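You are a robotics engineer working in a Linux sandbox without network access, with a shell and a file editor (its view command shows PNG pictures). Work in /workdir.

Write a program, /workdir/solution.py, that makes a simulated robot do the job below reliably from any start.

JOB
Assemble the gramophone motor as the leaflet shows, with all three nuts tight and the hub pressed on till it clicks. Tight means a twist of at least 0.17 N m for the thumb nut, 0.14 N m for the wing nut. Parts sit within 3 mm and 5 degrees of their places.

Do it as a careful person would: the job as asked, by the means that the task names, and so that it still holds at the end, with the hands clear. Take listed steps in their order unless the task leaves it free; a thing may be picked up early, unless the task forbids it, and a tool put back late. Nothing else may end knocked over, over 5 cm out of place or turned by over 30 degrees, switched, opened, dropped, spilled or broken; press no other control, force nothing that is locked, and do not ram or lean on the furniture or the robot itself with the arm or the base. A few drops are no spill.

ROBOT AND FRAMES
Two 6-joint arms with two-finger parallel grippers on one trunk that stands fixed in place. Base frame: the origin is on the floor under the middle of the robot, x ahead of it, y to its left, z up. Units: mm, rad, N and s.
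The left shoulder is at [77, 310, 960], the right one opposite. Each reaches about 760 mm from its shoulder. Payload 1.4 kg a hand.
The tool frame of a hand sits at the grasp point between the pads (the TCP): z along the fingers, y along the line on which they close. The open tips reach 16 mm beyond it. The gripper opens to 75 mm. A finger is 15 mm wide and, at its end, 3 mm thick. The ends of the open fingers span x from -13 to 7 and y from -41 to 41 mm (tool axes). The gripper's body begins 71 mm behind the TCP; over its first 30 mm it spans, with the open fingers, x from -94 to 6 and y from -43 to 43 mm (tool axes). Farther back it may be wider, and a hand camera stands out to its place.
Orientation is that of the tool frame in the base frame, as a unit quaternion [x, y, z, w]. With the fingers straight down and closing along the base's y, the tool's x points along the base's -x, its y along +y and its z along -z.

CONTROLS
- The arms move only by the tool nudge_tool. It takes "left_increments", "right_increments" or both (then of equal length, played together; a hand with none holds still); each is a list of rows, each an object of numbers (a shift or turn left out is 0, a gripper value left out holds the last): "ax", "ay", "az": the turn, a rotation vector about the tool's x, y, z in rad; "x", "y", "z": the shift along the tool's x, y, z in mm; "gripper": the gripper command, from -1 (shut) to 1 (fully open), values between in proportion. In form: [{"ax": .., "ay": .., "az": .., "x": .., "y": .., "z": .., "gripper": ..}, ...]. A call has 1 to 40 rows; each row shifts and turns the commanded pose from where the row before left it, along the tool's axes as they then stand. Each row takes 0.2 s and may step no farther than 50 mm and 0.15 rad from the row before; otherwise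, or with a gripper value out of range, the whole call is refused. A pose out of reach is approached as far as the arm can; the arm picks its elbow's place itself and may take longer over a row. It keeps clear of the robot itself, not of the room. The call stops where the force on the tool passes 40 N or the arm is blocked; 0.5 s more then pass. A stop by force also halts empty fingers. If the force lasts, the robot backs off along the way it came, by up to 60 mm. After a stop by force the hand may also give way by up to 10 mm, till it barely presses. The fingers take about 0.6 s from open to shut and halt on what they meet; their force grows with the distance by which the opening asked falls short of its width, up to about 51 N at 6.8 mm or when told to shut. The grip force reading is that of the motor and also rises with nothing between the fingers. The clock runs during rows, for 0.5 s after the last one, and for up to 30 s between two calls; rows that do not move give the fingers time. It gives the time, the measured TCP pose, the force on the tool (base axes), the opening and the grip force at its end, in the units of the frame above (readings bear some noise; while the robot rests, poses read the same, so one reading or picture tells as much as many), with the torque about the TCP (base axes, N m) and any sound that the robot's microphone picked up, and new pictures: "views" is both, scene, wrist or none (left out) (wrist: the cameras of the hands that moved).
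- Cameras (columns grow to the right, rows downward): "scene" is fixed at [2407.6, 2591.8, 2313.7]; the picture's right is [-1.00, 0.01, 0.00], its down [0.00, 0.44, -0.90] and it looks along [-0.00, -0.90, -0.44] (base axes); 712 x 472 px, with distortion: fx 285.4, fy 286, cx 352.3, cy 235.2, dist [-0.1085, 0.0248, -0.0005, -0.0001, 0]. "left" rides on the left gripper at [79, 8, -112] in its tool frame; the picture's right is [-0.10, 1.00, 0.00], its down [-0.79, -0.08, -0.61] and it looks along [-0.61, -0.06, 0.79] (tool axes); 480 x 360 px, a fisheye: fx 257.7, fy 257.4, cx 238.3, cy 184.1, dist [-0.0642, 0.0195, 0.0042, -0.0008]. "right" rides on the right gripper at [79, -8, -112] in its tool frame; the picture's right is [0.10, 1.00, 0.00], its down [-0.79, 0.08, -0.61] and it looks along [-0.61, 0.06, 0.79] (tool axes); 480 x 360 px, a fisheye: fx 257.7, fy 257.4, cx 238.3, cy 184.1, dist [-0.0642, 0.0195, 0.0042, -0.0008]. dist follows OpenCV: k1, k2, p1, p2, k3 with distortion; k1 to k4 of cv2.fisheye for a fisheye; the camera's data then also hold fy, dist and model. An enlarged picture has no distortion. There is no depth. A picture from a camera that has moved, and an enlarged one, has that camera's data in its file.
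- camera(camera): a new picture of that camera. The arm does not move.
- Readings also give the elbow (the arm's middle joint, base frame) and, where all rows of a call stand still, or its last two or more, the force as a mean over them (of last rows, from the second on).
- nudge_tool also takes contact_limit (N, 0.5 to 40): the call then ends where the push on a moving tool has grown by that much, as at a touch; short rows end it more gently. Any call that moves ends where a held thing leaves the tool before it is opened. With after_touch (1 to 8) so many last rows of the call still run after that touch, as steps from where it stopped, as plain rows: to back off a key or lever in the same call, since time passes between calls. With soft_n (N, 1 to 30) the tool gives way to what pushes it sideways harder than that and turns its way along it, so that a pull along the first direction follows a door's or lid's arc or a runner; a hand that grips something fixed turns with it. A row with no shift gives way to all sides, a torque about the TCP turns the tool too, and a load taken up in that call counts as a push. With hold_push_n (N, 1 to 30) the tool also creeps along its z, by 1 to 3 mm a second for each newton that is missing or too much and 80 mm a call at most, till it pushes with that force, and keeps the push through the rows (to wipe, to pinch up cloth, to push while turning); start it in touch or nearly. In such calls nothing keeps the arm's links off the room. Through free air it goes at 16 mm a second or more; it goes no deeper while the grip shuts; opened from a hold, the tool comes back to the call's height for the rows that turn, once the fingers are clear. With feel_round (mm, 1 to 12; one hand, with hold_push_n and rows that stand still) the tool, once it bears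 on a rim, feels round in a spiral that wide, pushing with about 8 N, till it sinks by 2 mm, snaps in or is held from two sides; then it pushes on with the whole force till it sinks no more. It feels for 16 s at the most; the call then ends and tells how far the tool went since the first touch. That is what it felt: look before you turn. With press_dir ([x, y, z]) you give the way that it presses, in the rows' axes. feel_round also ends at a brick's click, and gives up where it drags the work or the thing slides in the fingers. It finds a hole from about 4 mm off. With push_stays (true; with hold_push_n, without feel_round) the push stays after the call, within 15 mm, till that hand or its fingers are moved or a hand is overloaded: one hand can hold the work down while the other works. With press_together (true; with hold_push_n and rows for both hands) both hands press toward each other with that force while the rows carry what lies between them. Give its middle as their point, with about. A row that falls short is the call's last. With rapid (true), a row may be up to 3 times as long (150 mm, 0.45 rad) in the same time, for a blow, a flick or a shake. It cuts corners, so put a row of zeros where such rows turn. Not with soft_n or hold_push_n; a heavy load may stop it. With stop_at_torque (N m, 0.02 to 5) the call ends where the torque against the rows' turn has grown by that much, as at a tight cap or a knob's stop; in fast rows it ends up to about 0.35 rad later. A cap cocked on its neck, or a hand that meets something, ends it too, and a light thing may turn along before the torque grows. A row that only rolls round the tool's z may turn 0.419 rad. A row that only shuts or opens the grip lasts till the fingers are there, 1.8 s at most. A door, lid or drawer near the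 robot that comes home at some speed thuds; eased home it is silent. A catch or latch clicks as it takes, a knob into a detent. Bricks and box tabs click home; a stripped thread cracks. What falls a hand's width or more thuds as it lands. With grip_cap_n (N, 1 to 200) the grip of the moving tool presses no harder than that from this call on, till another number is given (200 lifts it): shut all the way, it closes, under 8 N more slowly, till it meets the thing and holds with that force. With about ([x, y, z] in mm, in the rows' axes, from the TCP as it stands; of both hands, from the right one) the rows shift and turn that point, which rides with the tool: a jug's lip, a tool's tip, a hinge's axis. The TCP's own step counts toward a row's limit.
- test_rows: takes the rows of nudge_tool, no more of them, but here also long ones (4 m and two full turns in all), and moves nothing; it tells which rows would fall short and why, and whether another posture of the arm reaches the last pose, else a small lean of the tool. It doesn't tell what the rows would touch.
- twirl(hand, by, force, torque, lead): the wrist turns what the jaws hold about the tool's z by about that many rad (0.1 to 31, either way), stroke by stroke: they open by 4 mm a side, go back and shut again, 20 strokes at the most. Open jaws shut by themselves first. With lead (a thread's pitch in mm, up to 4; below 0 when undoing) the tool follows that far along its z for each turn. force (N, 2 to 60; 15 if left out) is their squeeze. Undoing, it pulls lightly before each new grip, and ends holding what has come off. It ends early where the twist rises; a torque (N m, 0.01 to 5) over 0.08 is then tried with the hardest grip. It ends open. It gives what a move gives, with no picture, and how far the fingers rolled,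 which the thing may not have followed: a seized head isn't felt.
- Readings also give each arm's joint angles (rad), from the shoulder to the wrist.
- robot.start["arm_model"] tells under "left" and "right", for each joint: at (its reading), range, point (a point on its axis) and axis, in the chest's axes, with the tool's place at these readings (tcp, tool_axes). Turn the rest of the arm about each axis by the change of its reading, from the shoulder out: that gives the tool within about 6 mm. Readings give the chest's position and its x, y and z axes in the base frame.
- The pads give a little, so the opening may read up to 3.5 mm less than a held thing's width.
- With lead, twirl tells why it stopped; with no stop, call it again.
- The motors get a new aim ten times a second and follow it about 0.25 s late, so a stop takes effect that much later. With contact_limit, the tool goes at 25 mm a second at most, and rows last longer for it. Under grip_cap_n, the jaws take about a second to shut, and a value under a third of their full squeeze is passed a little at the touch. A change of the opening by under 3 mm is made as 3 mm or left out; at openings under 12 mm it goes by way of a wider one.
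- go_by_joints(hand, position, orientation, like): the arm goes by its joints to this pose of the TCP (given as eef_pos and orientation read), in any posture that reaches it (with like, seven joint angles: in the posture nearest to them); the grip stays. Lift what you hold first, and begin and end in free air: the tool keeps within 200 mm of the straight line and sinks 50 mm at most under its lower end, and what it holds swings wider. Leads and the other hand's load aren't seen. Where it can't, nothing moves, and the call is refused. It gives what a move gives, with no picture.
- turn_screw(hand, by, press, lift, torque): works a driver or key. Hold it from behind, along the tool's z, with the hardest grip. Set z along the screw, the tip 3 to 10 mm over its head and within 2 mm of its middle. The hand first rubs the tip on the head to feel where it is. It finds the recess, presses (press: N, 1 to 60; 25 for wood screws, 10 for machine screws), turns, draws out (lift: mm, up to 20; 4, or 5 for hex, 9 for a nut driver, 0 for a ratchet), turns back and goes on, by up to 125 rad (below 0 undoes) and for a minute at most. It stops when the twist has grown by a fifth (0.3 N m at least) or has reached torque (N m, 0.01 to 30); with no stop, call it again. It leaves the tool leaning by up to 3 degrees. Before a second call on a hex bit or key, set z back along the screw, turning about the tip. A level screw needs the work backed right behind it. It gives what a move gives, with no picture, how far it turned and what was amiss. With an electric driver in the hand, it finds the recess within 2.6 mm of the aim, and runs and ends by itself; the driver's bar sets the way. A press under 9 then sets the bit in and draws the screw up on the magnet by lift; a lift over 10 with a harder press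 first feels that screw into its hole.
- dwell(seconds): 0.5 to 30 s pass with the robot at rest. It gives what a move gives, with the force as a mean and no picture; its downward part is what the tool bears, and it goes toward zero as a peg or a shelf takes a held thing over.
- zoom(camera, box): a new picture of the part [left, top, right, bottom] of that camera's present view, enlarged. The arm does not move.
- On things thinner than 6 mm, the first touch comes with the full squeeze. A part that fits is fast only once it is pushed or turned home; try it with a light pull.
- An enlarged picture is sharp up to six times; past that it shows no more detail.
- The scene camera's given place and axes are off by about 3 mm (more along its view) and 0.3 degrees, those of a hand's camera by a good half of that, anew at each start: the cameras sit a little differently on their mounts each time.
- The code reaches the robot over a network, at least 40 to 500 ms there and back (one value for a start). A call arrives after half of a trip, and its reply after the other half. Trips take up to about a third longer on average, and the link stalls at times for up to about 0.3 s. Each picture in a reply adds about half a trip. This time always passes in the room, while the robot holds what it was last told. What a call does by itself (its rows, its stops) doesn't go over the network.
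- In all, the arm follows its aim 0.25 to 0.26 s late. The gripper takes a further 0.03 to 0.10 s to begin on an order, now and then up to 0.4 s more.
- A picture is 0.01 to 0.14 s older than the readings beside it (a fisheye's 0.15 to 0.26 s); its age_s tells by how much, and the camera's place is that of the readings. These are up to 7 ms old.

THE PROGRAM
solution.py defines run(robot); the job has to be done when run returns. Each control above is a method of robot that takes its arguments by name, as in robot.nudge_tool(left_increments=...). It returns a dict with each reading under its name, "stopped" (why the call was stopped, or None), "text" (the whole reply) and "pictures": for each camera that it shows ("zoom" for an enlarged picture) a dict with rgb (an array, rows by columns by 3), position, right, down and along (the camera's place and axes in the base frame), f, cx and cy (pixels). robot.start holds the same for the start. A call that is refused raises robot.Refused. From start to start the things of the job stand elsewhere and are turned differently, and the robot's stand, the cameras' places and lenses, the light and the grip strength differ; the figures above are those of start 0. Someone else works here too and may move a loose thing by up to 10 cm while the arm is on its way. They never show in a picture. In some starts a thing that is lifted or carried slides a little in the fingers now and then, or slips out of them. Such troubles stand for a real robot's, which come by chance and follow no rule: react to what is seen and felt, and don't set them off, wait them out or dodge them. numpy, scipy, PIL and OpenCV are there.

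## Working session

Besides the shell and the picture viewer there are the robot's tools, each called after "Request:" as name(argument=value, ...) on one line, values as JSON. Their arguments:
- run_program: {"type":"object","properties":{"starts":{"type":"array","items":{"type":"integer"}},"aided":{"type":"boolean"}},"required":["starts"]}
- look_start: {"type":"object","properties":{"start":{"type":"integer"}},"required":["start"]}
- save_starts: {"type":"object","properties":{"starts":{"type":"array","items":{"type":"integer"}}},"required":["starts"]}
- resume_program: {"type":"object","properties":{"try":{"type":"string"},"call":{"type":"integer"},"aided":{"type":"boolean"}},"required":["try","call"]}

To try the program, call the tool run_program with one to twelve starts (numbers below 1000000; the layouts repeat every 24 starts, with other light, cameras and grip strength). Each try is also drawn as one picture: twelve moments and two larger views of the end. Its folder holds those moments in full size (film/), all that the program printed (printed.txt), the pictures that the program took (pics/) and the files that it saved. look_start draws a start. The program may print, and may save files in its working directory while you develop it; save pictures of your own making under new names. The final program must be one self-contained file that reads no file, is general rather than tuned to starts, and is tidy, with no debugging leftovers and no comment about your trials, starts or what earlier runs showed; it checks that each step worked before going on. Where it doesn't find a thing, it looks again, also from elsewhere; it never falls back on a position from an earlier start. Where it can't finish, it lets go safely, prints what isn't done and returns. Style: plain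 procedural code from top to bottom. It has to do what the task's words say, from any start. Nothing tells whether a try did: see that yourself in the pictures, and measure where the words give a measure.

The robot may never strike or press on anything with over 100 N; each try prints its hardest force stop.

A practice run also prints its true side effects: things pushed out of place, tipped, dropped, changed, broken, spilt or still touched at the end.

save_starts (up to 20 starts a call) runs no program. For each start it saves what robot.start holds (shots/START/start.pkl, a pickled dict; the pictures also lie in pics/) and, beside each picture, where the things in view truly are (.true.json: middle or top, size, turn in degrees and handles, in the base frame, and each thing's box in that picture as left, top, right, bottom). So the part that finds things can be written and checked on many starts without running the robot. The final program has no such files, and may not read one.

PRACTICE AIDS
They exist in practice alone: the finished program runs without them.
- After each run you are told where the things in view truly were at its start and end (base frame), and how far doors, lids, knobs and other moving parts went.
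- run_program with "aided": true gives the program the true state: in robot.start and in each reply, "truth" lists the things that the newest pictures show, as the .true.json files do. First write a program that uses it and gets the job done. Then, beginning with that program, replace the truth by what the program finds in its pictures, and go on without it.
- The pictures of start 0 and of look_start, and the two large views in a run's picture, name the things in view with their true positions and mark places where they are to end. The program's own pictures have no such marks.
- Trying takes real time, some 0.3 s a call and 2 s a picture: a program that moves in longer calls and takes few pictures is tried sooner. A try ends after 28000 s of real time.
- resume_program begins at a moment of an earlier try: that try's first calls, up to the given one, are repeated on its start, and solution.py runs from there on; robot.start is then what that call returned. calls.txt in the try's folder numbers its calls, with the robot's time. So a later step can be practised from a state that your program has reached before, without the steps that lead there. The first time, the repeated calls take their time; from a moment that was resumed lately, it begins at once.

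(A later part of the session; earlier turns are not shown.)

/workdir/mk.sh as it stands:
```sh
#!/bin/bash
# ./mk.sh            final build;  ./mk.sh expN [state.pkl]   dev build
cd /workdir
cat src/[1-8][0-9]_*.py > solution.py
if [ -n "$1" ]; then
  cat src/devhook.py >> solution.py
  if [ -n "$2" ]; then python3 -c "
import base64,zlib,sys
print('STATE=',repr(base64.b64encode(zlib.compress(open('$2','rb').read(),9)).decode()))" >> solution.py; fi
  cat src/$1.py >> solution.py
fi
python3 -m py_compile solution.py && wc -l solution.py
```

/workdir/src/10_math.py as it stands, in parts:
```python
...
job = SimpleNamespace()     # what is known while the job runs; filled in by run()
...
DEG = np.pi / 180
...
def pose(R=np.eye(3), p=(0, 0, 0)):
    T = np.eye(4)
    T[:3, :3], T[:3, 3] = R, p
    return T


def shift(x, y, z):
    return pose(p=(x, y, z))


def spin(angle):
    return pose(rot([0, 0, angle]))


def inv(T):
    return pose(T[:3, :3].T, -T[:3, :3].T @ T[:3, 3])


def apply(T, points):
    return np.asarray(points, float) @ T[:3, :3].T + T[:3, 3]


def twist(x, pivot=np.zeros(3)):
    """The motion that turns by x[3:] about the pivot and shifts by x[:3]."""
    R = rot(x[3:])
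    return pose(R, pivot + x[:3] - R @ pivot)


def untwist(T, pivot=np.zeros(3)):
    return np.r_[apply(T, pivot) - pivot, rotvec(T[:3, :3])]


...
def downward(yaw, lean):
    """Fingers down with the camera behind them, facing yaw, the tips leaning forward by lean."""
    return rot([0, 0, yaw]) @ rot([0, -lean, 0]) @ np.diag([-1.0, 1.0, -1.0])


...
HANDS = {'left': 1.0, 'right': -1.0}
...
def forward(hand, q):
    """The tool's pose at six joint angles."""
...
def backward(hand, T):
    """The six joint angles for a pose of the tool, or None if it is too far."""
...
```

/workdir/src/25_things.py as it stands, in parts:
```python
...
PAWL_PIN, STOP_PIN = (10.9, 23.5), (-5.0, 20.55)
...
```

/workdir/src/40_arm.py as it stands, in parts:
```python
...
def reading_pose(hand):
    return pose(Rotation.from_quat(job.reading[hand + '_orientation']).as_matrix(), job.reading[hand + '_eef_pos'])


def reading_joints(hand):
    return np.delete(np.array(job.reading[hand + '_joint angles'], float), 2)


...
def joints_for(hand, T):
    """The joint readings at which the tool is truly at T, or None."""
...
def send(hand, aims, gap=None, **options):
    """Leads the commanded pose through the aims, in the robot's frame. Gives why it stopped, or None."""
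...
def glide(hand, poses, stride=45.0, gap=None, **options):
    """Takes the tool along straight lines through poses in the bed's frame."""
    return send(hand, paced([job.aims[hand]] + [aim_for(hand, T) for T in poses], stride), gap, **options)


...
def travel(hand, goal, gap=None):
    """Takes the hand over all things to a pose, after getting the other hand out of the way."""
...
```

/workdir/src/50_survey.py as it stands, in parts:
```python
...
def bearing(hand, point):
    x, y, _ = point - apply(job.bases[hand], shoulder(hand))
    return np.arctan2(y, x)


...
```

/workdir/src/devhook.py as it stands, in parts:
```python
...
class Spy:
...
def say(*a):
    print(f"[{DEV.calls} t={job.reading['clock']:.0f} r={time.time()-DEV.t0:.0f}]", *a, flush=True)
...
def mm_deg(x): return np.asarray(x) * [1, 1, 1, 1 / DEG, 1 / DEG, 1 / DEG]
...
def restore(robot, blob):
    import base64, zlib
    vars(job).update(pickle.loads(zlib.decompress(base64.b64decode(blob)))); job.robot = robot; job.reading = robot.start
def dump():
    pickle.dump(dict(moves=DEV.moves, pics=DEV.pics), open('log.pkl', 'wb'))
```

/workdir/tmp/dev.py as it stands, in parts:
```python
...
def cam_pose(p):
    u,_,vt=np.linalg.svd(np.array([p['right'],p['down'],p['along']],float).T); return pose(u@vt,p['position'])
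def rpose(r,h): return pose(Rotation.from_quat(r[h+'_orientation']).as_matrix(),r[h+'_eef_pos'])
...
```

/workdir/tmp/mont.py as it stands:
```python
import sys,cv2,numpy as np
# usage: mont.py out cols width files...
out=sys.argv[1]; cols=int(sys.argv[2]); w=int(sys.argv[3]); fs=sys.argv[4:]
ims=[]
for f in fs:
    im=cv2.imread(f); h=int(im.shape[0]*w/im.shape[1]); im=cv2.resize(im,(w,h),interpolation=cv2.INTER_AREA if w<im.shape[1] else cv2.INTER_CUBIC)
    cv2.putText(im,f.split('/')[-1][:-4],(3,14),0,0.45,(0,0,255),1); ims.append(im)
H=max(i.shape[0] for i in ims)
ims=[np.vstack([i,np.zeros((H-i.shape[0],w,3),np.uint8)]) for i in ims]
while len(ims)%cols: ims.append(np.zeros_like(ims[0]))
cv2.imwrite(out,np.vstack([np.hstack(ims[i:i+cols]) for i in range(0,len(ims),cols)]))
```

```bash
cd /workdir; cut -c1-200 runs/009_start1/printed.txt | head -30; grep sight runs/009_start18/printed.txt | cut -c1-150; ls runs/009_start1 | head -40 | tr '\n' ' '; python3 tmp/mont.py tmp/a.png 3 520 runs/009_start1/ov_0{19,20,21}.jpg runs/009_start18/ov_0{02,05,18}.jpg
```

```text
[3 t=4 r=8] ov1 sight left score 0.67 off [ 17.5  -30.06  -0.41  -0.84   1.86   2.46] resid [ 0.05 -0.01  0.07  0.    0.14 -0.01]
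[4 t=4 r=11] ov2 sight left score 0.74 off [ 0.22  0.38 -0.42  0.01  0.04  0.02] resid [ 0.08  0.18 -0.12  0.    0.01  0.01]
[7 t=9 r=17] ov3 sight left score 0.73 off [-1.69 -0.03  3.57 -0.41 -0.14  0.2 ] resid [-0.41  0.18  0.56 -0.07  0.4   0.19]
[9 t=12 r=21] ov4 sight left score 0.69 off [-1.82  0.29  0.19 -0.14  0.71  0.28] resid [-0.56  0.08  0.4  -0.12  0.38  0.17]
[11 t=16 r=26] ov5 sight left score 0.73 off [-1.11 -3.51  0.94 -0.39 -0.01 -0.48] resid [-0.94 -0.45  0.27 -0.04  0.01 -0.35]
[13 t=19 r=31] ov6 sight left score 0.76 off [-1.54  0.88  0.77  0.16  0.3  -0.1 ] resid [-0.8   0.32  0.75  0.08  0.17 -0.09]
[15 t=22 r=35] ov7 sight left score 0.70 off [-1.41  1.53  1.31  0.33  0.1  -0.37] resid [-0.78  0.77  0.56  0.19  0.13 -0.22]
[17 t=26 r=41] ov8 sight left score 0.75 off [ 0.79 -0.26  3.19 -0.13 -0.52  0.06] resid [ 0.26  0.35  1.46  0.01 -0.26  0.04]
[19 t=29 r=45] ov9 sight left score 0.76 off [-0.6  -0.5   0.33  0.33 -0.15 -0.02] resid [-0.34 -0.38  0.24  0.31 -0.19 -0.02]
[19 t=29 r=45] mount left [-0.44 -0.87  0.81 -0.06 -0.09  0.  ] [  78.71    6.82 -113.16]
[22 t=36 r=55] ov10 sight right score 0.62 off [-0.84 -2.11  9.49  1.87 -0.21 -4.17] resid [-0.04 -0.07  0.16  0.12  0.09 -0.01]
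[23 t=36 r=58] ov11 sight right score 0.70 off [-0.73  0.63  1.6  -0.09 -0.1  -0.2 ] resid [-0.21  0.3   0.47 -0.03 -0.04 -0.07]
[26 t=42 r=64] ov12 sight right score 0.76 off [ 0.87 -4.47  0.04  0.16 -0.4  -0.11] resid [-0.68 -0.37  0.73  0.25 -0.17  0.13]
[28 t=45 r=69] ov13 sight right score 0.75 off [-1.28 -2.16 -0.29 -0.26 -0.25 -0.35] resid [-0.18 -0.57 -0.01 -0.01 -0.25 -0.19]
[30 t=49 r=75] ov14 sight right score 0.72 off [ 0.38 -0.55  0.82  0.57 -0.59  0.22] resid [ 0.37 -0.25 -0.07  0.19 -0.31  0.18]
[32 t=53 r=80] ov15 sight right score 0.72 off [-0.04  1.12  1.3   0.01 -0.19  0.19] resid [-0.21  0.45  0.57 -0.03 -0.08  0.11]
[34 t=56 r=85] ov16 sight right score 0.64 off [ 0.06 -0.56  0.38  0.08  0.35  0.36] resid [ 0.   -0.29  0.09  0.08  0.24  0.27]
[36 t=60 r=90] ov17 sight right score 0.71 off [ 1.22  0.93 -0.27 -0.15 -0.06 -0.07] resid [ 0.59  0.46 -0.42 -0.13 -0.02 -0.05]
[38 t=63 r=94] ov18 sight right score 0.72 off [-1.04  0.16 -1.    0.15 -0.15  0.11] resid [-0.64  0.23 -0.78  0.09 -0.14  0.07]
[38 t=63 r=94] mount right [-0.65 -2.96  1.7  -0.   -0.05  0.11] [  77.89   -9.45 -109.54]
[38 t=63 r=94] left base [-444.96   36.09 -753.49] off [ 0.42  0.57  0.79 -1.74  0.18 -2.57] sag [ 0.    0.14 -0.11  0.54 -0.36  0.  ] sh [-0.05 -1.36 -0.05  0.01 -0.05 -0.02] mount [ 0.21  0.02  0.01
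[38 t=63 r=94] right base [-446.32   38.7  -753.27] off [ 0.24  1.25 -0.36 -0.    0.74 -4.21] sag [ 0.    0.02  0.09  0.45 -0.38  0.  ] sh [0.05 1.37 0.06 0.   0.04 0.01] mount [ 0.38  0.26 -0.06 -0.0
[38 t=63 r=94] resid rms [0.67 0.59 0.88 0.14 0.25 0.19]
[38 t=63 r=94] checkpoint cal
[43 t=72 r=106] arrive lag mrad [ -0.5    5.99 -13.62  11.04   2.75   3.37] err [-0.86  0.12 -0.83  0.17 -0.13  0.27]
[44 t=74 r=109] from (8, 0, 0) lag mrad [ 3.5  -8.01  3.38 -2.96  2.75  6.37] err [ 0.52 -1.4  -2.7  -0.18  0.38  0.19]
[45 t=76 r=111] from (-8, 0, 0) lag mrad [ -2.5    9.99 -12.62   5.04   2.75   1.37] err [-2.2   0.55  0.99  0.17 -0.06  0.27]
[46 t=78 r=114] from (0, 8, 0) lag mrad [-2.5  -1.01 -5.62  0.04  0.75  1.37] err [-1.96  0.28 -2.09 -0.18  0.33  0.23]
[47 t=79 r=116] from (0, -8, 0) lag mrad [ 4.5   7.99 -7.62  2.04  0.75  8.37] err [ 0.2  -2.56  1.45 -0.03 -0.19  0.21]
[48 t=81 r=118] from (0, 0, 8) lag mrad [ 3.5   5.99  5.38 -4.96  2.75  4.37] err [ 1.17 -0.88  4.06  0.24 -0.29  0.09]
[3 t=3 r=6] ov1 sight left score 0.55 off [12.91 70.37  0.95 -0.05  1.2   2.56] resid [ 0.04 -0.    0.07 -0.    0.09  0.01]
[4 t=3 r=9] ov2 sight left score 0.65 off [-1.06  0.83  2.01  0.44 -0.07  0.39] resid [-0.31  0.36  0.55  0.12 -0.02  0.11]
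[7 t=8 r=14] ov3 sight left score 0.67 off [ 1.2  -3.17  0.86 -0.97 -0.87 -0.12] resid [ 0.18 -0.06 -0.09 -0.17 -0.15 -0.04]
[9 t=11 r=18] ov4 sight left score 0.65 off [ 0.88  2.82 -1.86  0.29 -0.37  0.43] resid [ 0.65  0.95 -0.95  0.06 -0.13  0.26]
[11 t=14 r=23] ov5 sight left score 0.67 off [ 0.66  0.37  0.94 -0.27 -0.39 -0.02] resid [ 0.39  0.12  0.01 -0.02 -0.14  0.06]
[13 t=17 r=28] ov6 sight left score 0.70 off [ 0.2   1.4   0.98  0.22 -0.17  0.13] resid [ 0.09  0.69  0.62  0.09 -0.14  0.07]
[15 t=20 r=32] ov7 sight left score 0.62 off [ 0.31  1.15 -1.07  0.11 -0.16 -0.04] resid [ 0.45  0.58 -0.37 -0.02 -0.17 -0.05]
[17 t=24 r=37] ov8 sight left score 0.72 off [ 0.81 -2.83  0.48  0.07 -0.64  0.1 ] resid [ 0.09 -1.33 -0.18  0.19 -0.32  0.08]
[19 t=26 r=40] ov9 sight left score 0.69 off [-0.12 -1.96 -0.27 -0.07 -0.34 -0.08] resid [-0.28 -1.16 -0.35  0.02 -0.28 -0.04]
[22 t=34 r=50] ov10 sight right score 0.58 off [-4.97  0.08 -1.86 -0.88 -0.23  5.44] resid [ 0.39  0.09 -0.44  0.2   0.21  0.25]
[23 t=34 r=52] ov11 sight right score 0.66 off [-0.63  0.42  1.93 -0.07  0.28  0.03] resid [-0.19  0.23  0.63 -0.05  0.13  0.01]
[26 t=39 r=58] ov12 sight right score 0.72 off [ 0.07 -1.26  6.49 -0.44  0.26 -0.19] resid [-0.3  -0.02  0.61 -0.18  0.36 -0.06]
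[28 t=42 r=63] ov13 sight right score 0.66 off [-0.77 -1.01 -0.4  -0.09  0.97 -0.23] resid [-0.14 -0.27 -0.1   0.    0.73 -0.18]
[30 t=45 r=68] ov14 sight right score 0.72 off [-0.2  -0.9   1.26 -0.38 -0.13 -0.36] resid [-0.15 -0.04  0.27 -0.16  0.03 -0.23]
[32 t=49 r=74] ov15 sight right score 0.71 off [ 0.37 -1.57 -0.26  0.08  0.28 -0.06] resid [ 0.37 -0.72 -0.06  0.2   0.17 -0.01]
[34 t=52 r=78] ov16 sight right score 0.61 off [ 0.08 -1.72  3.73 -0.04 -0.38 -0.16] resid [-0.8  -1.14  1.15 -0.08  0.19 -0.11]
[36 t=56 r=84] ov17 sight right score 0.70 off [ 1.05  2.22  2.53  0.31 -0.67 -0.19] resid [ 0.28  0.68  0.68  0.06 -0.4  -0.16]
[38 t=58 r=89] ov18 sight right score 0.64 off [-1.14  2.26 -0.04  0.15 -0.68 -0.1 ] resid [-0.88  1.86 -0.19  0.04 -0.69 -0.11]
calls.txt film film.png log.pkl ov_001.jpg ov_002.jpg ov_003.jpg ov_004.jpg ov_005.jpg ov_006.jpg ov_007.jpg ov_008.jpg ov_009.jpg ov_010.jpg ov_011.jpg ov_012.jpg ov_013.jpg ov_014.jpg ov_015.jpg ov_016.jpg ov_017.jpg ov_018.jpg ov_019.jpg ov_020.jpg ov_021.jpg pics printed.txt solution.py state_0038_cal.pkl 
```

View /workdir/tmp/a.png

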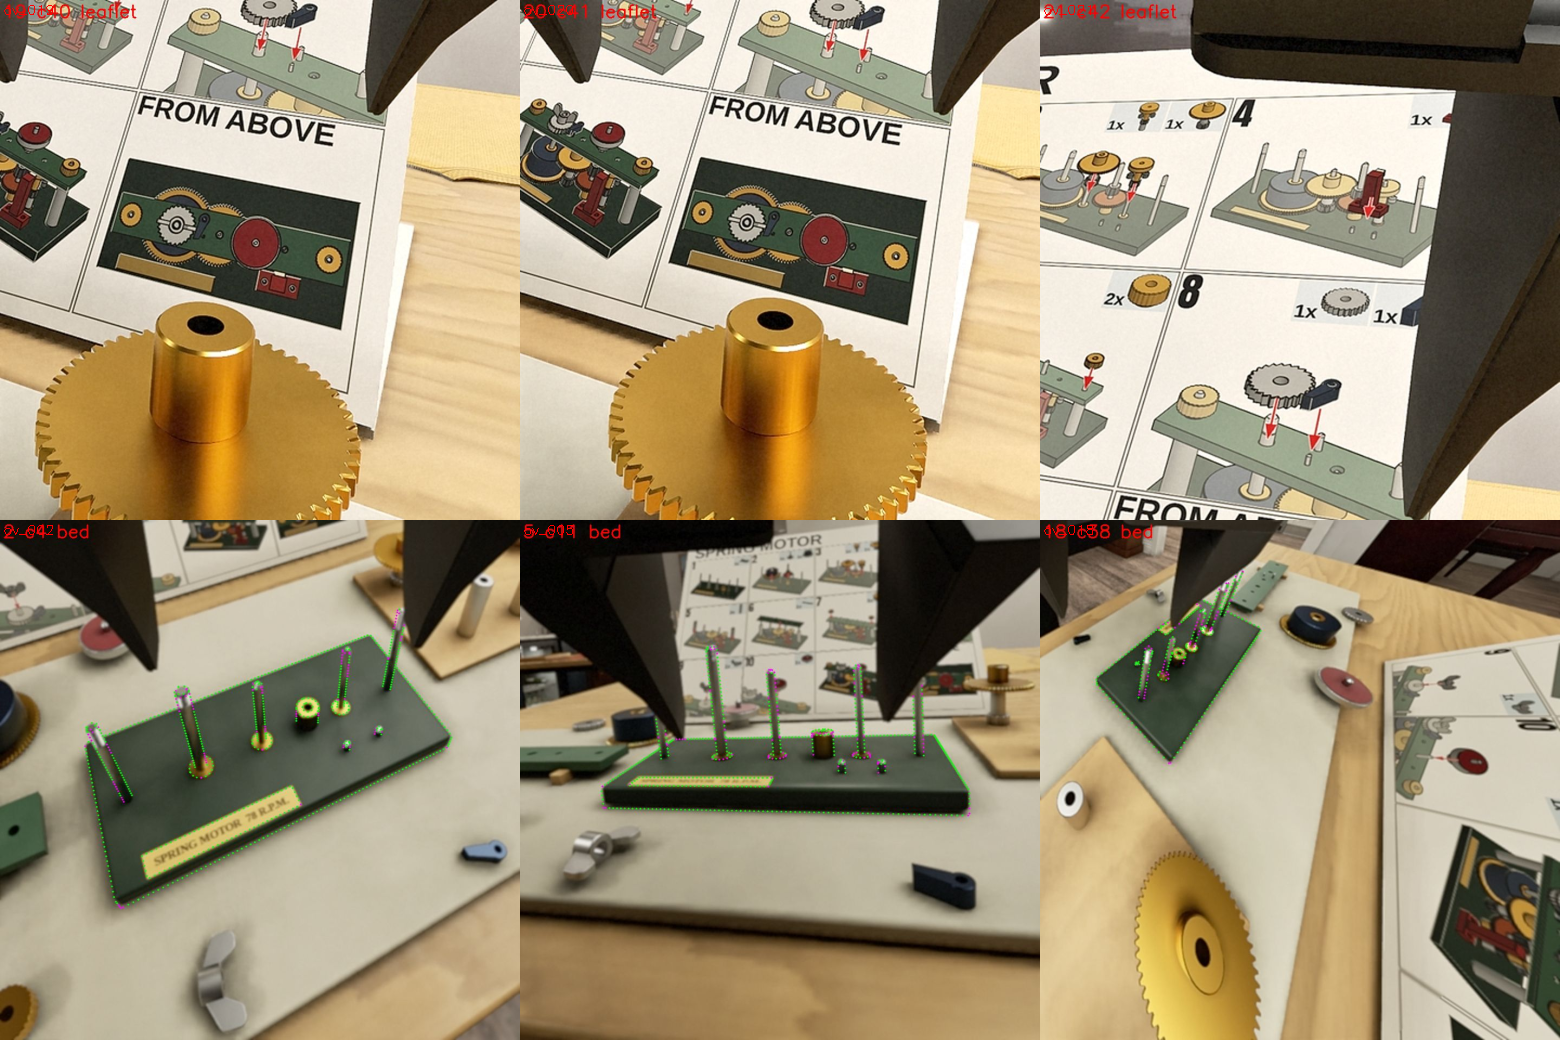

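```bash
cd /workdir; cat > tmp/p1.py <<'EOF'
exec(open('/workdir/tmp/dev.py').read())
L=pickle.load(open('runs/009_start1/log.pkl','rb'))['pics']; im=L[-3]['rgb'] if 0 else [p for p in L if p['call']==40][0]['rgb']
im=np.ascontiguousarray(im[::-1,::-1,::-1]); k=480/520
src=np.float32([[127,157],[360,203],[342,329],[97,273]])*k-0.04
S=14; dst=np.float32([[-120,-55],[120,-55],[120,55],[-120,55]])
H=cv2.getPerspectiveTransform(src,(dst+[85,35]).astype(np.float32)*S)
o=cv2.warpPerspective(im,H,(100*S,70*S),flags=cv2.INTER_CUBIC); o=(255*(o/255.)**0.6).astype(np.uint8)
px=lambda x,y:(int((85-y)*S),int((35-x)*S))
for x,y in ((0,50),(0,5),PAWL_PIN,STOP_PIN): cv2.drawMarker(o,px(x,y),(0,0,255),cv2.MARKER_CROSS,10,1)
for h,c in ((160,(0,255,0)),(165,(255,0,255))):
    P=apply(shift(*PAWL_PIN,0)@spin(h*DEG),[(3.2,-3.7,0),(20.5,-2,0),(18.2,3.05,0),(3.2,4.4,0)])
    cv2.polylines(o,[np.array([px(*p[:2]) for p in P])],False,c,1)
cv2.imwrite('tmp/a.png',o[100:900,200:1250])
EOF
python3 tmp/p1.py
```

```text
(no output)
```

View /workdir/tmp/a.png

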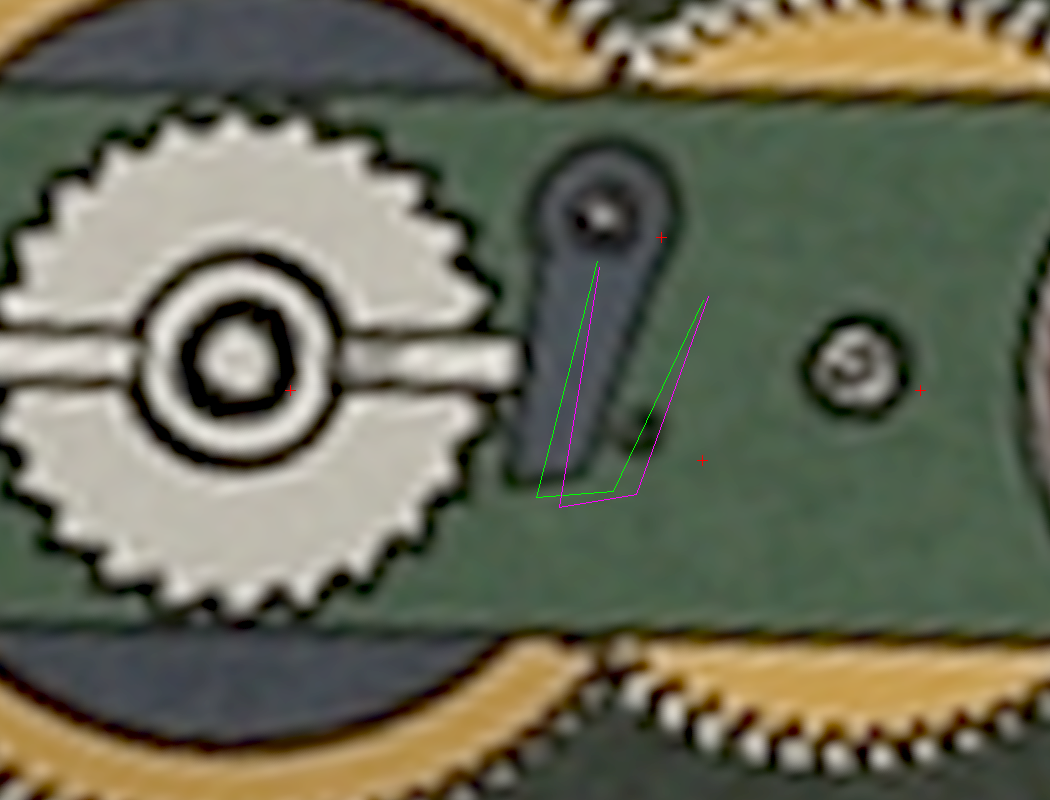

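```bash
cd /workdir; cat > tmp/id1.py <<'EOF'
exec(open('/workdir/tmp/dev.py').read())
M=pickle.load(open(sys.argv[1]+'/log.pkl','rb'))['moves']; st=pickle.load(open('shots/%s/start.pkl'%sys.argv[1].split('start')[1],'rb'))
aim={h:rpose(st,h) for h in HANDS}; prev={}
for mv in M:
    for h in HANDS:
        rows=mv['args'].get(h+'_increments')
        if not rows: continue
        for r in rows: aim[h]=aim[h]@twist(np.array([r.get(k,0) for k in ('x','y','z','ax','ay','az')],float))
        qa=backward(h,aim[h]); q=np.delete(np.array(mv['rep'][h+'_joint angles']),2)
        if h in prev and mv['call']>=int(sys.argv[2]): print(mv['call'],len(rows),'daim',((qa-prev[h][0])*1000).round(0),'dq',((q-prev[h][1])*1000).round(0),'lag',((qa-q)*1000).round(0),'F',mv['rep'][h+'_ft_force'], 'fkerr',(forward(h,q)[:3,3]-mv['rep'][h+'_eef_pos']).round(1))
        prev[h]=(qa,q)
print(q)
EOF
python3 tmp/id1.py runs/009_start1 22
```

```text
25 6 daim [ 273.  -26.  277. -255.  248.  918.] dq [ 281.  -31.  308. -272.  253.  920.] lag [-2. -4. -1. -0. -1.  3.] F [0.0, -0.7, -2.1] fkerr [-0.  -0.2 -0.1]
27 7 daim [-105.  334. -585.  431. -141.  624.] dq [-103.  319. -571.  426. -138.  623.] lag [ -4.  11. -15.   5.  -4.   4.] F [-6.5, -5.1, -2.2] fkerr [-0.1  0.3  0.1]
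29 8 daim [  316.  -412.  1136. -1038.   567.  -574.] dq [  307.  -396.  1120. -1035.   560.  -573.] lag [ 5. -5.  1.  2.  3.  3.] F [1.9, 3.1, 0.5] fkerr [-0.  -0.1  0.2]
31 9 daim [ -506.   455. -1209.  1042.  -734. -1181.] dq [ -495.   442. -1206.  1044.  -728. -1178.] lag [-6.  7. -2.  0. -3. -0.] F [7.1, 3.7, 2.2] fkerr [-0.2  0.8 -0.2]
33 7 daim [ -123.  -736.  1592. -1535.  -201.  -222.] dq [ -123.  -733.  1583. -1517.  -200.  -220.] lag [ -6.   4.   7. -18.  -3.  -2.] F [4.2, 1.9, -0.8] fkerr [0.2 0.1 0.2]
35 7 daim [-148.  497. -976. 1013. -209. -977.] dq [-155.  493. -961.  993. -215. -982.] lag [ 1.  8. -8.  2.  2.  3.] F [-3.7, -1.2, -0.5] fkerr [-0.1  0.3 -0.1]
37 6 daim [  89.  276. -584.  508.  155. -559.] dq [  87.  283. -592.  511.  152. -559.] lag [ 4.  1. -0. -1.  5.  3.] F [-4.7, -1.3, -1.9] fkerr [ 0.4  0.  -0.1]
39 15 daim [ -237.  -310.   947. -1563.   138.  1674.] dq [ -232.  -305.   949. -1558.   139.  1678.] lag [-1. -4. -2. -6.  4. -0.] F [2.3, 0.7, 0.9] fkerr [-0.4  0.  -0.7]
43 6 daim [ 380.   80. -477.  917.   96.   52.] dq [ 379.   70. -466.  900.   98.   48.] lag [ -1.   6. -14.  11.   3.   3.] F [3.7, 2.2, 0.2] fkerr [-0.  -0.   0.1]
44 6 daim [ 0.  0.  0. -0.  0. -0.] dq [ -4.  14. -17.  14.   0.  -3.] lag [ 3. -8.  3. -3.  3.  6.] F [1.7, 0.3, 0.6] fkerr [ 0.2 -0.2 -0.1]
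45 6 daim [-0.  0.  0.  0.  0.  0.] dq [  6. -18.  16.  -8.   0.   5.] lag [ -3.  10. -13.   5.   3.   1.] F [-3.9, -1.6, -1.5] fkerr [-0.1  0.6 -0.1]
46 5 daim [-0.  0.  0. -0.  0. -0.] dq [ 0. 11. -7.  5.  2.  0.] lag [-3. -1. -6.  0.  1.  1.] F [2.4, 2.1, 0.3] fkerr [-0.4  0.2 -0.3]
47 5 daim [ 0. -0.  0. -0.  0.  0.] dq [-7. -9.  2. -2.  0. -7.] lag [ 4.  8. -8.  2.  1.  8.] F [-1.3, -1.1, -0.2] fkerr [ 0.1 -0.3 -0.2]
48 5 daim [ 0.  0.  0. -0.  0.  0.] dq [  1.   2. -13.   7.  -2.   4.] lag [ 3.  6.  5. -5.  3.  4.] F [2.4, 0.9, 1.9] fkerr [0.2 0.2 0.4]
49 5 daim [-0. -0.  0. -0.  0. -0.] dq [ 0.  3.  7. -5.  2.  0.] lag [ 3.  3. -2.  0.  1.  4.] F [-2.8, -2.0, -0.9] fkerr [ 0.1 -0.7 -0.1]
50 16 daim [ 0. -0. -0.  0.  0. -0.] dq [ 2. -3.  0.  2. -2.  0.] lag [ 1.  6. -2. -2.  3.  4.] F [2.0, 0.8, 0.9] fkerr [-0.2  0.6  0.1]
51 16 daim [ 0. -0. -0.  0.  0. -0.] dq [ 0.  1. -3.  1.  2.  0.] lag [ 1.  5.  1. -3.  1.  4.] F [0.2, 0.3, 0.3] fkerr [ 0.1 -0.1  0.2]
52 2 daim [-17.   9.  40. -49.  -6. -17.] dq [-16.   7.  42. -50.  -4. -14.] lag [ 0.  7. -1. -2. -1.  2.] F [0.3, 0.2, 0.6] fkerr [ 0.2 -0.5  0.5]
53 11 daim [ 17.  -9. -40.  49.   6.  17.] dq [ 14.  -1. -40.  47.   4.  19.] lag [ 3. -1. -1.  0.  1. -1.] F [-6.0, -2.7, -0.7] fkerr [-0.2 -0.5 -0.8]
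54 3 daim [ 34. -39.  13.  25.  11.  32.] dq [ 37. -34.  15.  24.  10.  31.] lag [ 1. -6. -3.  1.  2.  1.] F [-3.1, -2.4, -2.4] fkerr [ 0.3 -0.1 -0.2]
55 11 daim [-34.  39. -13. -25. -11. -32.] dq [-33.  35. -21. -19.  -5. -31.] lag [-1. -2.  5. -5. -4. -1.] F [-1.6, -0.2, -0.5] fkerr [0.3 0.  0.5]
56 2 daim [ 10.  27. -49.  22.   3.   9.] dq [ 10.  18. -36.  14.   2.   9.] lag [-1.  7. -7.  3. -3. -1.] F [-0.5, 0.2, 0.6] fkerr [ 0.1 -0.1 -0.4]
57 11 daim [-10. -27.  49. -22.  -3.  -9.] dq [-12. -18.  47. -24.  -9. -14.] lag [ 1. -2. -6.  5.  3.  4.] F [0.7, -0.7, -0.3] fkerr [-0.1 -0.3 -0.6]
58 3 daim [  4.  79. -71.  -8.   1.   4.] dq [  0.  70. -70.  -2.   0.   1.] lag [ 6.  7. -7. -1.  4.  7.] F [-6.2, -2.8, -0.3] fkerr [-0.  -0.6  0.3]
59 11 daim [ -4. -79.  71.   8.  -1.  -4.] dq [ -2. -75.  73.   2.  -2.  -1.] lag [ 3.  3. -9.  5.  5.  4.] F [0.3, 1.2, -0.2] fkerr [ 0.1  0.1 -0. ]
60 2 daim [0. 0. 0. 0. 0. 0.] dq [0. 0. 0. 0. 0. 0.] lag [ 3.  3. -9.  5.  5.  4.] F [0.2, -0.6, 1.0] fkerr [0.1 0.1 0.1]
62 2 daim [0. 0. 0. 0. 0. 0.] dq [0. 0. 0. 0. 0. 0.] lag [ 3.  3. -9.  5.  5.  4.] F [0.8, 0.2, -0.1] fkerr [0.1 0.1 0.1]
64 1 daim [ 3.  3. -9.  5.  5.  4.] dq [  6.   2. -12.  10.  11.   7.] lag [ 1.  4. -5.  0. -2.  2.] F [-5.6, -4.3, -1.0] fkerr [-0.   0.4  0. ]
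65 1 daim [-3.  1.  3. -5. -6. -3.] dq [ -2.   2.   5. -10.  -7.  -2.] lag [ 0.  3. -7.  5. -1.  1.] F [-4.7, -2.9, -0.5] fkerr [ 0.  -0.2  0. ]
66 1 daim [-1. -1. -2.  5.  1. -1.] dq [ 0.  0.  7.  0.  0. -2.] lag [ -0.   2. -15.  10.  -0.   2.] F [-2.0, -1.7, -0.9] fkerr [-0.5  0.1 -0.3]
67 1 daim [-1. -1. -9.  5.  1.  1.] dq [ -4.  -2. -24.  17.   0.   2.] lag [ 3.  3. -0. -2.  1.  2.] F [3.8, 2.6, 0.8] fkerr [-0.   0.1  0.7]
68 1 daim [  3.   1.  15. -12.   1.  -1.] dq [  4.   2.  23. -17.   0.   2.] lag [ 3.  2. -8.  3.  1. -1.] F [0.3, -0.3, 0.3] fkerr [-0.3 -0.2 -0.7]
[0.51 0.63 1.31 0.86 1.53 0.02]
```

```bash
cd /workdir; cat > tmp/id2.py <<'EOF'
exec(open('/workdir/tmp/dev.py').read())
d=sys.argv[1]; Lg=pickle.load(open(d+'/log.pkl','rb')); M=Lg['moves']; st=pickle.load(open('shots/%s/start.pkl'%d.split('start')[1],'rb'))
C={h:inv(rpose(st,h))@cam_pose(st['pictures'][h]) for h in HANDS}
import os
for p in Lg['pics']:
    f=f"{d}/pics/{p['call']:03d}_zoom.json"
    if not os.path.exists(f): continue
    j=json.load(open(f)); mv=[m for m in M if m['call']<p['call']][-1]; h=p['hand']
    T=cam_pose(j)@inv(C[h]); R=rpose(mv['rep'],h); x=untwist(T@inv(R),R[:3,3]); y=untwist(T@inv(forward(h,p['joints'])),R[:3,3])
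    print(p['call'],h,'zoom-vs-pose',x*[1,1,1,57,57,57],'zoom-vs-joints',y*[1,1,1,57,57,57])
print(j); print(M[-1]['rep']['text'])
EOF
python3 tmp/id2.py runs/009_start1
```

```text
4 left zoom-vs-pose [ 0.61 -0.35  0.56 -0.07 -0.02  0.05] zoom-vs-joints [ 0.19 -0.46  0.58 -0.03 -0.01  0.08]
11 left zoom-vs-pose [ 35.58  -3.27  95.2  -16.11  31.13  43.57] zoom-vs-joints [ 35.04  -3.12  94.83 -16.06  31.11  43.52]
13 left zoom-vs-pose [-64.06 -84.44 -99.38 -11.78 -43.99  42.43] zoom-vs-joints [-64.36 -84.28 -99.37 -11.87 -44.01  42.62]
23 right zoom-vs-pose [  79.29  172.06  -76.63   -8.62   -6.89 -152.83] zoom-vs-joints [  79.06  172.11  -76.97   -8.55   -6.82 -152.92]
28 right zoom-vs-pose [  -2.55 -110.84   51.04    0.13    0.12   77.38] zoom-vs-joints [  -2.25 -110.81   50.98    0.14    0.13   77.4 ]
32 right zoom-vs-pose [-75.9   74.89 -21.14   1.89 -18.75 -48.67] zoom-vs-joints [-76.43  74.27 -21.06   1.85 -18.73 -48.73]
40 right zoom-vs-pose [-169.87  131.5    79.55  -20.61   44.94   14.92] zoom-vs-joints [-169.15  131.82   79.78  -20.67   44.86   14.94]
42 right zoom-vs-pose [-210.79   83.31  -13.99   -4.46    8.55   25.42] zoom-vs-joints [-210.37   83.52  -13.32   -4.51    8.46   25.41]
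{'position': [275.7, -217.4, 889.4], 'right': [-0.6944, 0.7196, 0.0039], 'down': [0.1574, 0.1466, 0.9766], 'along': [0.7021, 0.6788, -0.2151], 'f': 331.5, 'cx': 238.1, 'cy': 333.6, 'age_s': 0.18}
clock: 120.4
left_eef_pos: [258.6, 415.5, 997.2]
left_orientation: [-0.019, 1.0, -0.005, -0.003]
left_ft_force: [0.7, -0.7, 1.0]
left_wrist_torque: [-0.04, 0.02, 0.0]
left_finger_gap: 75.0
left_gripper_force: 0.0
left_joint angles: [-0.454, -0.002, 0.0, 1.761, 1.393, 1.564, -0.417]
left_elbow: [77.0, 309.1, 1224.0]
right_eef_pos: [463.3, -66.3, 900.0]
right_orientation: [-0.24, 0.955, 0.065, 0.16]
right_ft_force: [0.3, -0.3, 0.3]
right_wrist_torque: [-0.02, 0.03, 0.04]
right_finger_gap: 75.0
right_gripper_force: 0.1
right_joint angles: [0.508, 0.634, 0.0, 1.306, 0.859, 1.529, 0.023]
right_elbow: [214.0, -214.0, 1172.9]
right joints allow a turn about the tool's z of: [2.094, -2.094]
chest position: [0.1, -0.0, 960.0]
chest axes: [[1.0, 0.0, 0.0], [0.0, 1.0, 0.0], [0.0, 0.0, 1.0]]
head pan, tilt: [0.072, 0.998]
```

```bash
cd /workdir; ls runs/009_start1/pics | grep json | tr '\n' ' '; head -8 runs/009_start1/calls.txt | cut -c1-200; python3 - <<'EOF'
s=open('tmp/id2.py').read()
s=s.replace("for p in Lg['pics']:\n    f=f\"{d}/pics/{p['call']:03d}_zoom.json\"\n","fs=sorted(glob.glob(d+'/pics/*_zoom.json'))\nfor p,f in zip([p for p in Lg['pics'] if p['f']!=330],fs):\n").replace("print(j); print(M[-1]['rep']['text'])","")
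open('tmp/id2.py','w').write(s)
EOF
python3 tmp/id2.py runs/009_start1
```

```text
000_left.json 000_right.json 000_scene.json 003_left.json 004_zoom.json 006_zoom.json 008_zoom.json 011_zoom.json 013_zoom.json 016_zoom.json 018_zoom.json 021_zoom.json 023_zoom.json 027_right.json 028_zoom.json 029_zoom.json 032_zoom.json 035_zoom.json 037_zoom.json 040_zoom.json 042_zoom.json 045_zoom.json 047_zoom.json 050_zoom.json 051_zoom.json 052_zoom.json 1 1.3 s nudge_tool
2 4.2 s nudge_tool
3 4.5 s camera
4 6.3 s zoom
5 7.2 s zoom
6 9.4 s nudge_tool
7 9.7 s zoom
8 12.4 s nudge_tool
4 left zoom-vs-pose [ 0.61 -0.35  0.56 -0.07 -0.02  0.05] zoom-vs-joints [ 0.19 -0.46  0.58 -0.03 -0.01  0.08]
5 left zoom-vs-pose [ 0.61 -0.35  0.56 -0.07 -0.02  0.05] zoom-vs-joints [ 0.19 -0.46  0.58 -0.03 -0.01  0.08]
7 left zoom-vs-pose [ 0.    0.05 -0.01 -0.02 -0.01 -0.01] zoom-vs-joints [-0.41 -0.54  0.4  -0.09  0.03  0.02]
9 left zoom-vs-pose [ 0.58 -0.07  0.4   0.03 -0.08  0.01] zoom-vs-joints [ 1.19  0.31  0.61  0.03 -0.15  0.06]
11 left zoom-vs-pose [ 0.34 -0.14 -0.08  0.02  0.06  0.13] zoom-vs-joints [ 0.31  0.37 -0.52  0.06  0.03  0.1 ]
13 left zoom-vs-pose [ 0.18 -0.9   0.12 -0.   -0.05 -0.03] zoom-vs-joints [ 0.15 -0.63  0.32 -0.02 -0.08  0.18]
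15 left zoom-vs-pose [ 0.07  0.15 -0.54 -0.04  0.15  0.05] zoom-vs-joints [ 0.06 -0.12 -0.53  0.02  0.12  0.09]
17 left zoom-vs-pose [ 0.12  0.56 -0.52 -0.03  0.15  0.19] zoom-vs-joints [ 0.2   0.23 -0.4  -0.    0.08  0.11]
19 left zoom-vs-pose [-0.25  0.12 -0.11 -0.03  0.06  0.13] zoom-vs-joints [-0.14 -0.22 -0.14 -0.03  0.07  0.04]
23 right zoom-vs-pose [-0.15 -0.14 -0.26  0.08  0.01 -0.04] zoom-vs-joints [-0.01 -0.31 -0.62  0.04  0.07 -0.12]
24 right zoom-vs-pose [-0.15 -0.14 -0.26  0.08  0.01 -0.04] zoom-vs-joints [-0.01 -0.31 -0.62  0.04  0.07 -0.12]
26 right zoom-vs-pose [ 0.4  -0.21 -0.04  0.09  0.05 -0.04] zoom-vs-joints [ 0.44  0.02  0.06  0.12  0.02 -0.09]
28 right zoom-vs-pose [ 0.87  0.12 -0.08  0.1  -0.09 -0.1 ] zoom-vs-joints [ 0.96 -0.17 -0.14  0.11 -0.09 -0.08]
30 right zoom-vs-pose [-0.4  -0.16 -0.29 -0.    0.06 -0.1 ] zoom-vs-joints [-0.38 -0.1  -0.45  0.05 -0.02 -0.07]
32 right zoom-vs-pose [ 0.33 -0.5  -0.55  0.03  0.09 -0.19] zoom-vs-joints [ 0.49 -1.28 -0.38 -0.02  0.1  -0.24]
34 right zoom-vs-pose [ 0.31 -0.59 -0.39  0.09  0.08 -0.07] zoom-vs-joints [ 0.08 -0.67 -0.62  0.11  0.13 -0.22]
36 right zoom-vs-pose [-0.35  0.11  0.47  0.05 -0.06 -0.04] zoom-vs-joints [-0.26 -0.19  0.53  0.04  0.01 -0.06]
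38 right zoom-vs-pose [ 0.21  0.49  0.17  0.16 -0.01 -0.14] zoom-vs-joints [-0.24  0.46  0.24  0.07  0.04 -0.13]
40 right zoom-vs-pose [ 0.01  0.22  0.15  0.08 -0.05 -0.03] zoom-vs-joints [ 0.36  0.2   0.89  0.01 -0.13 -0.05]
41 right zoom-vs-pose [ 0.01  0.22  0.15  0.07 -0.06 -0.03] zoom-vs-joints [ 0.36  0.2   0.89  0.   -0.13 -0.05]
42 right zoom-vs-pose [ 0.01  0.22  0.15  0.07 -0.06 -0.03] zoom-vs-joints [ 0.36  0.2   0.89  0.   -0.13 -0.05]
```

```bash
cd /workdir; cat > src/exp5.py <<'EOF'
def run(robot):
    restore(Spy(robot), STATE)
    try:
        h='right'
        T=pose(downward(bearing(h,np.zeros(3)),25*DEG),(0,-31,140)); travel(h,T); q=joints_for(h,T); A=forward(h,q)
        def err(): return mm_deg(untwist(reading_pose(h)@inv(A),A[:3,3]))[:3]
        def rec(tag,n=2):
            out=[err()]
            for i in range(n): job.reading=job.robot.dwell(seconds=0.5); out.append(err())
            say(tag,*out,'lag',((backward(h,job.aims[h])-backward(h,reading_pose(h)))*1000).round(0))
        rec('arrive')
        for rep in range(2):
          for d in ((0,0,8),(0,0,-8),(0,8,0),(0,-8,0)):
            glide(h,[shift(*d)@T],stride=10); glide(h,[T],stride=1.5); rec(f'slow from {d}',2 if rep==0 else 1)
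        for j in range(4):
            for s in (1,1,1,1,1,-1,-1,-1,-1,-1,-1,-1,1,1):
                qa=backward(h,job.aims[h]); qa[j]+=s*(0.002 if j==0 else 0.004); send(h,[forward(h,qa)]*2)
                print('j',j,((qa-q)*1000).round(0),((backward(h,reading_pose(h))-q)*1000).round(0),((reading_joints(h)-q)*1000).round(0))
            if j==2: break
    finally:
        dump()
EOF
./mk.sh exp5 runs/009_start1/state_0038_cal.pkl; (top -b -d 10 -n 12 -w 150 | grep -A4 "PID USER" > tmp/top.txt &)
```

```text
1121 solution.py
```

Request:
resume_program(try="009_start1", call=38)

```text
start 1: the program ran to its end; ended at 166 s after 73 calls; force stops 0; side effects: none; picture: runs/010_start1/film.png
truly, at the start (base frame, mm): spring barrel middle [664.0, 239.0, 756.0], turned 113.0 degrees; second wheel middle [570.0, -220.0, 788.0], turned -90.0 degrees; turntable spindle middle [570.0, -370.0, 805.0], turned -90.0 degrees; governor middle [570.0, -300.0, 789.0], turned -90.0 degrees; speed brake middle [497.0, -360.0, 790.0], turned -90.0 degrees; pillar middle [490.0, -235.0, 791.0], turned -90.0 degrees; pillar middle [490.0, -295.0, 791.0], turned -90.0 degrees; motor bridge middle [475.0, 233.0, 771.0], turned -90.0 degrees; pawl middle [361.0, 141.0, 757.0], turned 121.0 degrees; ratchet wheel middle [558.0, 176.0, 756.0], turned 27.0 degrees; thumb nut middle [344.0, -198.0, 759.0], turned -60.0 degrees; thumb nut middle [367.0, 208.0, 759.0], turned -106.0 degrees; wing nut middle [314.0, -77.0, 750.0], turned -179.0 degrees; turntable hub middle [615.0, 6.0, 768.0], turned -164.0 degrees; bridge rest middle [475.0, 233.0, 757.0], turned -90.0 degrees; peg board middle [530.0, -295.0, 767.0], turned -90.0 degrees
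truly, at the end (base frame, mm): spring barrel middle [664.0, 239.0, 756.0], turned 113.0 degrees; second wheel middle [570.0, -220.0, 788.0], turned -90.0 degrees; turntable spindle middle [570.0, -370.0, 805.0], turned -90.0 degrees; governor middle [570.0, -300.0, 789.0], turned -90.0 degrees; speed brake middle [497.0, -360.0, 790.0], turned -90.0 degrees; pillar middle [490.0, -235.0, 791.0], turned -90.0 degrees; pillar middle [490.0, -295.0, 791.0], turned -90.0 degrees; motor bridge middle [475.0, 233.0, 771.0], turned -90.0 degrees; pawl middle [361.0, 141.0, 757.0], turned 121.0 degrees; ratchet wheel middle [558.0, 176.0, 756.0], turned 27.0 degrees; thumb nut middle [344.0, -198.0, 759.0], turned -60.0 degrees; thumb nut middle [367.0, 208.0, 759.0], turned -106.0 degrees; wing nut middle [314.0, -77.0, 750.0], turned -179.0 degrees; turntable hub middle [615.0, 6.0, 768.0], turned -164.0 degrees; motor bed middle [465.0, -35.0, 804.0], turned -90.0 degrees; repair board middle [475.0, -35.0, 746.0], turned -90.0 degrees
 -1.  1.  1. -0. -0.]
j 0 [-2. -0.  0.  0.  0. -0.] [-1. -1.  0.  0. -3. -1.] [-2. -1.  1.  1. -0. -0.]
j 0 [ 0. -0. -0.  0.  0. -0.] [-0. -1.  1. -1. -3. -2.] [ 0. -1.  1.  1. -0. -0.]
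j 1 [ 0.  4.  0.  0.  0. -0.] [-1.  0.  4. -3. -1. -0.] [-2. -1.  7. -6. -0. -0.]
j 1 [ 0.  8.  0.  0.  0. -0.] [-2.  4.  1.  2. -5. -1.] [-2.  2.  3.  1. -2. -0.]
j 1 [ 0. 12.  0.  0.  0. -0.] [-1.  6.  2. -2. -4.  0.] [-2.  4.  5. -3. -2. -0.]
j 1 [ 0. 16.  0.  0.  0. -0.] [-1. 14. -3.  5. -1. -1.] [-2. 13.  1.  2. -0. -0.]
j 1 [ 0. 20. -0.  0.  0. -0.] [-2. 14.  1. -0. -0. -1.] [-2. 13.  3. -1. -0. -0.]
j 1 [ 0. 16. -0.  0.  0. -0.] [-2. 13.  3. -1. -1. -2.] [-2. 13.  3.  1. -0. -0.]
j 1 [ 0. 12. -0.  0.  0. -0.] [-1. 12.  3.  2. -1. -2.] [-2. 13.  1.  4. -0. -0.]
j 1 [ 0.  8. -0.  0.  0. -0.] [-1. 12.  4. -1.  2. -1.] [-2. 11.  3.  1.  1. -0.]
j 1 [ 0.  4. -0.  0.  0. -0.] [-1.  9.  2.  1. -2. -1.] [-2.  9.  1.  2. -2. -0.]
j 1 [ 0. -0. -0.  0.  0. -0.] [-2.  9.  2.  3. -2. -1.] [-2.  9.  1.  4. -2. -0.]
j 1 [ 0. -4. -0.  0.  0. -0.] [-1.  1.  3. -2. -1. -0.] [-2.  1.  3. -3. -2. -0.]
j 1 [ 0. -8. -0.  0.  0. -0.] [-1. -1.  2.  3. -1. -0.] [-2. -1.  1.  2. -2. -0.]
j 1 [ 0. -4.  0.  0.  0.  0.] [-1. -1.  4. -4. -3. -1.] [-2. -1.  3. -1. -2. -0.]
j 1 [ 0.  0. -0.  0.  0.  0.] [-1. -1.  7. -4. -1. -0.] [-2. -1.  5. -3. -2. -0.]
j 2 [0. 0. 4. 0. 0. 0.] [-1.  0. 11. -8. -2. -1.] [-2. -1. 12. -8. -2. -0.]
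j 2 [ 0. -0.  8.  0.  0. -0.] [-1. -2. 19. -9. -0. -0.] [-2. -1. 17. -6. -0. -0.]
j 2 [ 0. -0. 12.  0.  0.  0.] [-1. -1. 22. -9. -2. -0.] [-2. -1. 20. -8. -0. -0.]
j 2 [ 0. -0. 16.  0.  0.  0.] [-1. -1. 24. -9. -2. -2.] [-2. -1. 24. -8. -0. -0.]
j 2 [ 0. -0. 20.  0.  0.  0.] [-1. -1. 25. -0. -5. -1.] [-2. -1. 26. -1. -4. -0.]
j 2 [ 0. -0. 16.  0.  0.  0.] [ 1.  1. 22. -1.  1. -1.] [ 0. -1. 24. -3. -0. -0.]
j 2 [ 0. -0. 12.  0.  0.  0.] [ 0. -2. 18. -2. -0. -1.] [ 0. -1. 15.  1. -0. -0.]
j 2 [ 0. -0.  8.  0.  0.  0.] [ 1.  0. 14. -4.  1. -2.] [ 0. -1. 15. -5.  1. -0.]
j 2 [ 0. -0.  4.  0.  0.  0.] [ 1.  0.  6.  2.  2. -1.] [ 2. -1.  8.  1.  1. -0.]
j 2 [ 0. -0.  0. -0.  0.  0.] [ 1. -2.  7. -2.  3. -1.] [ 0. -1.  5.  1.  3. -0.]
j 2 [ 0. -0. -4.  0.  0.  0.] [-2.  1. -7.  5.  2. -1.] [-2.  1. -7.  6.  3. -0.]
j 2 [ 0. -0. -8. -0.  0.  0.] [  1.   2. -17.  10.   4.   0.] [  0.   2. -18.  11.   3.  -0.]
j 2 [ 0. -0. -4. -0.  0.  0.] [  1.   1. -11.   6.   3.  -2.] [  0.   1. -11.   6.   3.  -0.]
j 2 [ 0. -0.  0. -0.  0.  0.] [ 0.  1.  6. -3.  3. -0.] [ 0.  1.  7. -3.  3. -0.]
```

```bash
cd /workdir; tail -20 tmp/top.txt; cat $(ls -d runs/* | tail -1)/printed.txt | head -11
```

```text
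    1 root      10 -10   65156  13064  10140 S   0.3   0.3   0:27.39 process_api
 2995 agent     20   0    8452   5740   3468 R   0.1   0.1   0:00.02 top
--
  PID USER      PR  NI    VIRT    RES    SHR S  %CPU  %MEM     TIME+ COMMAND
  444 root      20   0   21840  16132   5552 S   0.9   0.4   1:04.55 python3.13
    1 root      10 -10   65156  13064  10140 S   0.3   0.3   0:27.42 process_api
 3005 root      20   0       0      0      0 I   0.2   0.0   0:00.21 kdamond.0
 2995 agent     20   0    8452   5740   3468 R   0.1   0.1   0:00.03 top
--
  PID USER      PR  NI    VIRT    RES    SHR S  %CPU  %MEM     TIME+ COMMAND
  444 root      20   0   21840  16132   5552 S   0.8   0.4   1:04.63 python3.13
    1 root      10 -10   65156  13064  10140 S   0.3   0.3   0:27.45 process_api
 3005 root      20   0       0      0      0 I   0.3   0.0   0:00.24 kdamond.0
 3013 agent     20   0  386640  93888  50028 S   0.1   2.3   0:00.77 python3.13
--
  PID USER      PR  NI    VIRT    RES    SHR S  %CPU  %MEM     TIME+ COMMAND
  444 root      20   0   21840  16132   5552 S   0.9   0.4   1:04.72 python3.13
    1 root      10 -10   65156  13064  10140 S   0.3   0.3   0:27.48 process_api
 3005 root      20   0       0      0      0 I   0.3   0.0   0:00.27 kdamond.0
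 3013 agent     20   0  386640  93888  50028 S   0.1   2.3   0:00.78 python3.13
[3 t=70 r=87] arrive [-1.33 -1.9  -1.52] [-1.43 -1.9  -1.42] [-1.43 -1.9  -1.42] lag [ 4.  3. -9.  1.  5.  1.]
[7 t=76 r=95] slow from (0, 0, 8) [-0.43  0.    0.98] [-0.43  0.    0.98] [-0.43  0.    0.98] lag [ 1.  5. -5.  4.  3. -2.]
[11 t=82 r=103] slow from (0, 0, -8) [ 0.07 -0.1  -1.12] [ 0.07 -0.1  -1.12] [ 0.07 -0.1  -1.12] lag [ 2.  2. -9. 10.  4. -1.]
[15 t=88 r=111] slow from (0, 8, 0) [-0.13  1.7  -1.42] [-0.13  1.7  -1.52] [-0.13  1.7  -1.52] lag [-3. -6.  3.  1. -1. -5.]
[19 t=94 r=117] slow from (0, -8, 0) [-0.33 -2.    0.68] [-0.23 -2.    0.78] [-0.23 -2.    0.78] lag [  4.   9. -13.   8.   2.   2.]
[22 t=99 r=123] slow from (0, 0, 8) [-0.43 -1.    2.38] [-0.43 -1.    2.38] lag [ 3. 10. -8.  3.  4.  0.]
[25 t=104 r=130] slow from (0, 0, -8) [-0.43 -0.9  -2.02] [-0.43 -0.9  -2.02] lag [  2.   2. -12.  10.   2.  -1.]
[28 t=108 r=137] slow from (0, 8, 0) [-2.03  0.4  -3.52] [-2.03  0.4  -3.52] lag [-2. -4. -7.  3.  1. -5.]
[31 t=113 r=143] slow from (0, -8, 0) [ 0.57 -1.3   1.68] [ 0.57 -1.3   1.68] lag [ 3.  8. -7.  6.  2.  1.]
j 0 [ 2. -0. -0.  0.  0. -0.] [-1. -8.  9. -8. -2.  1.] [-2. -8.  8. -8. -2.  2.]
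j 0 [ 4. -0.  0.  0.  0. -0.] [ 2. -2. -1.  1. -2. -2.] [ 0. -1. -2.  2. -2. -2.]
```

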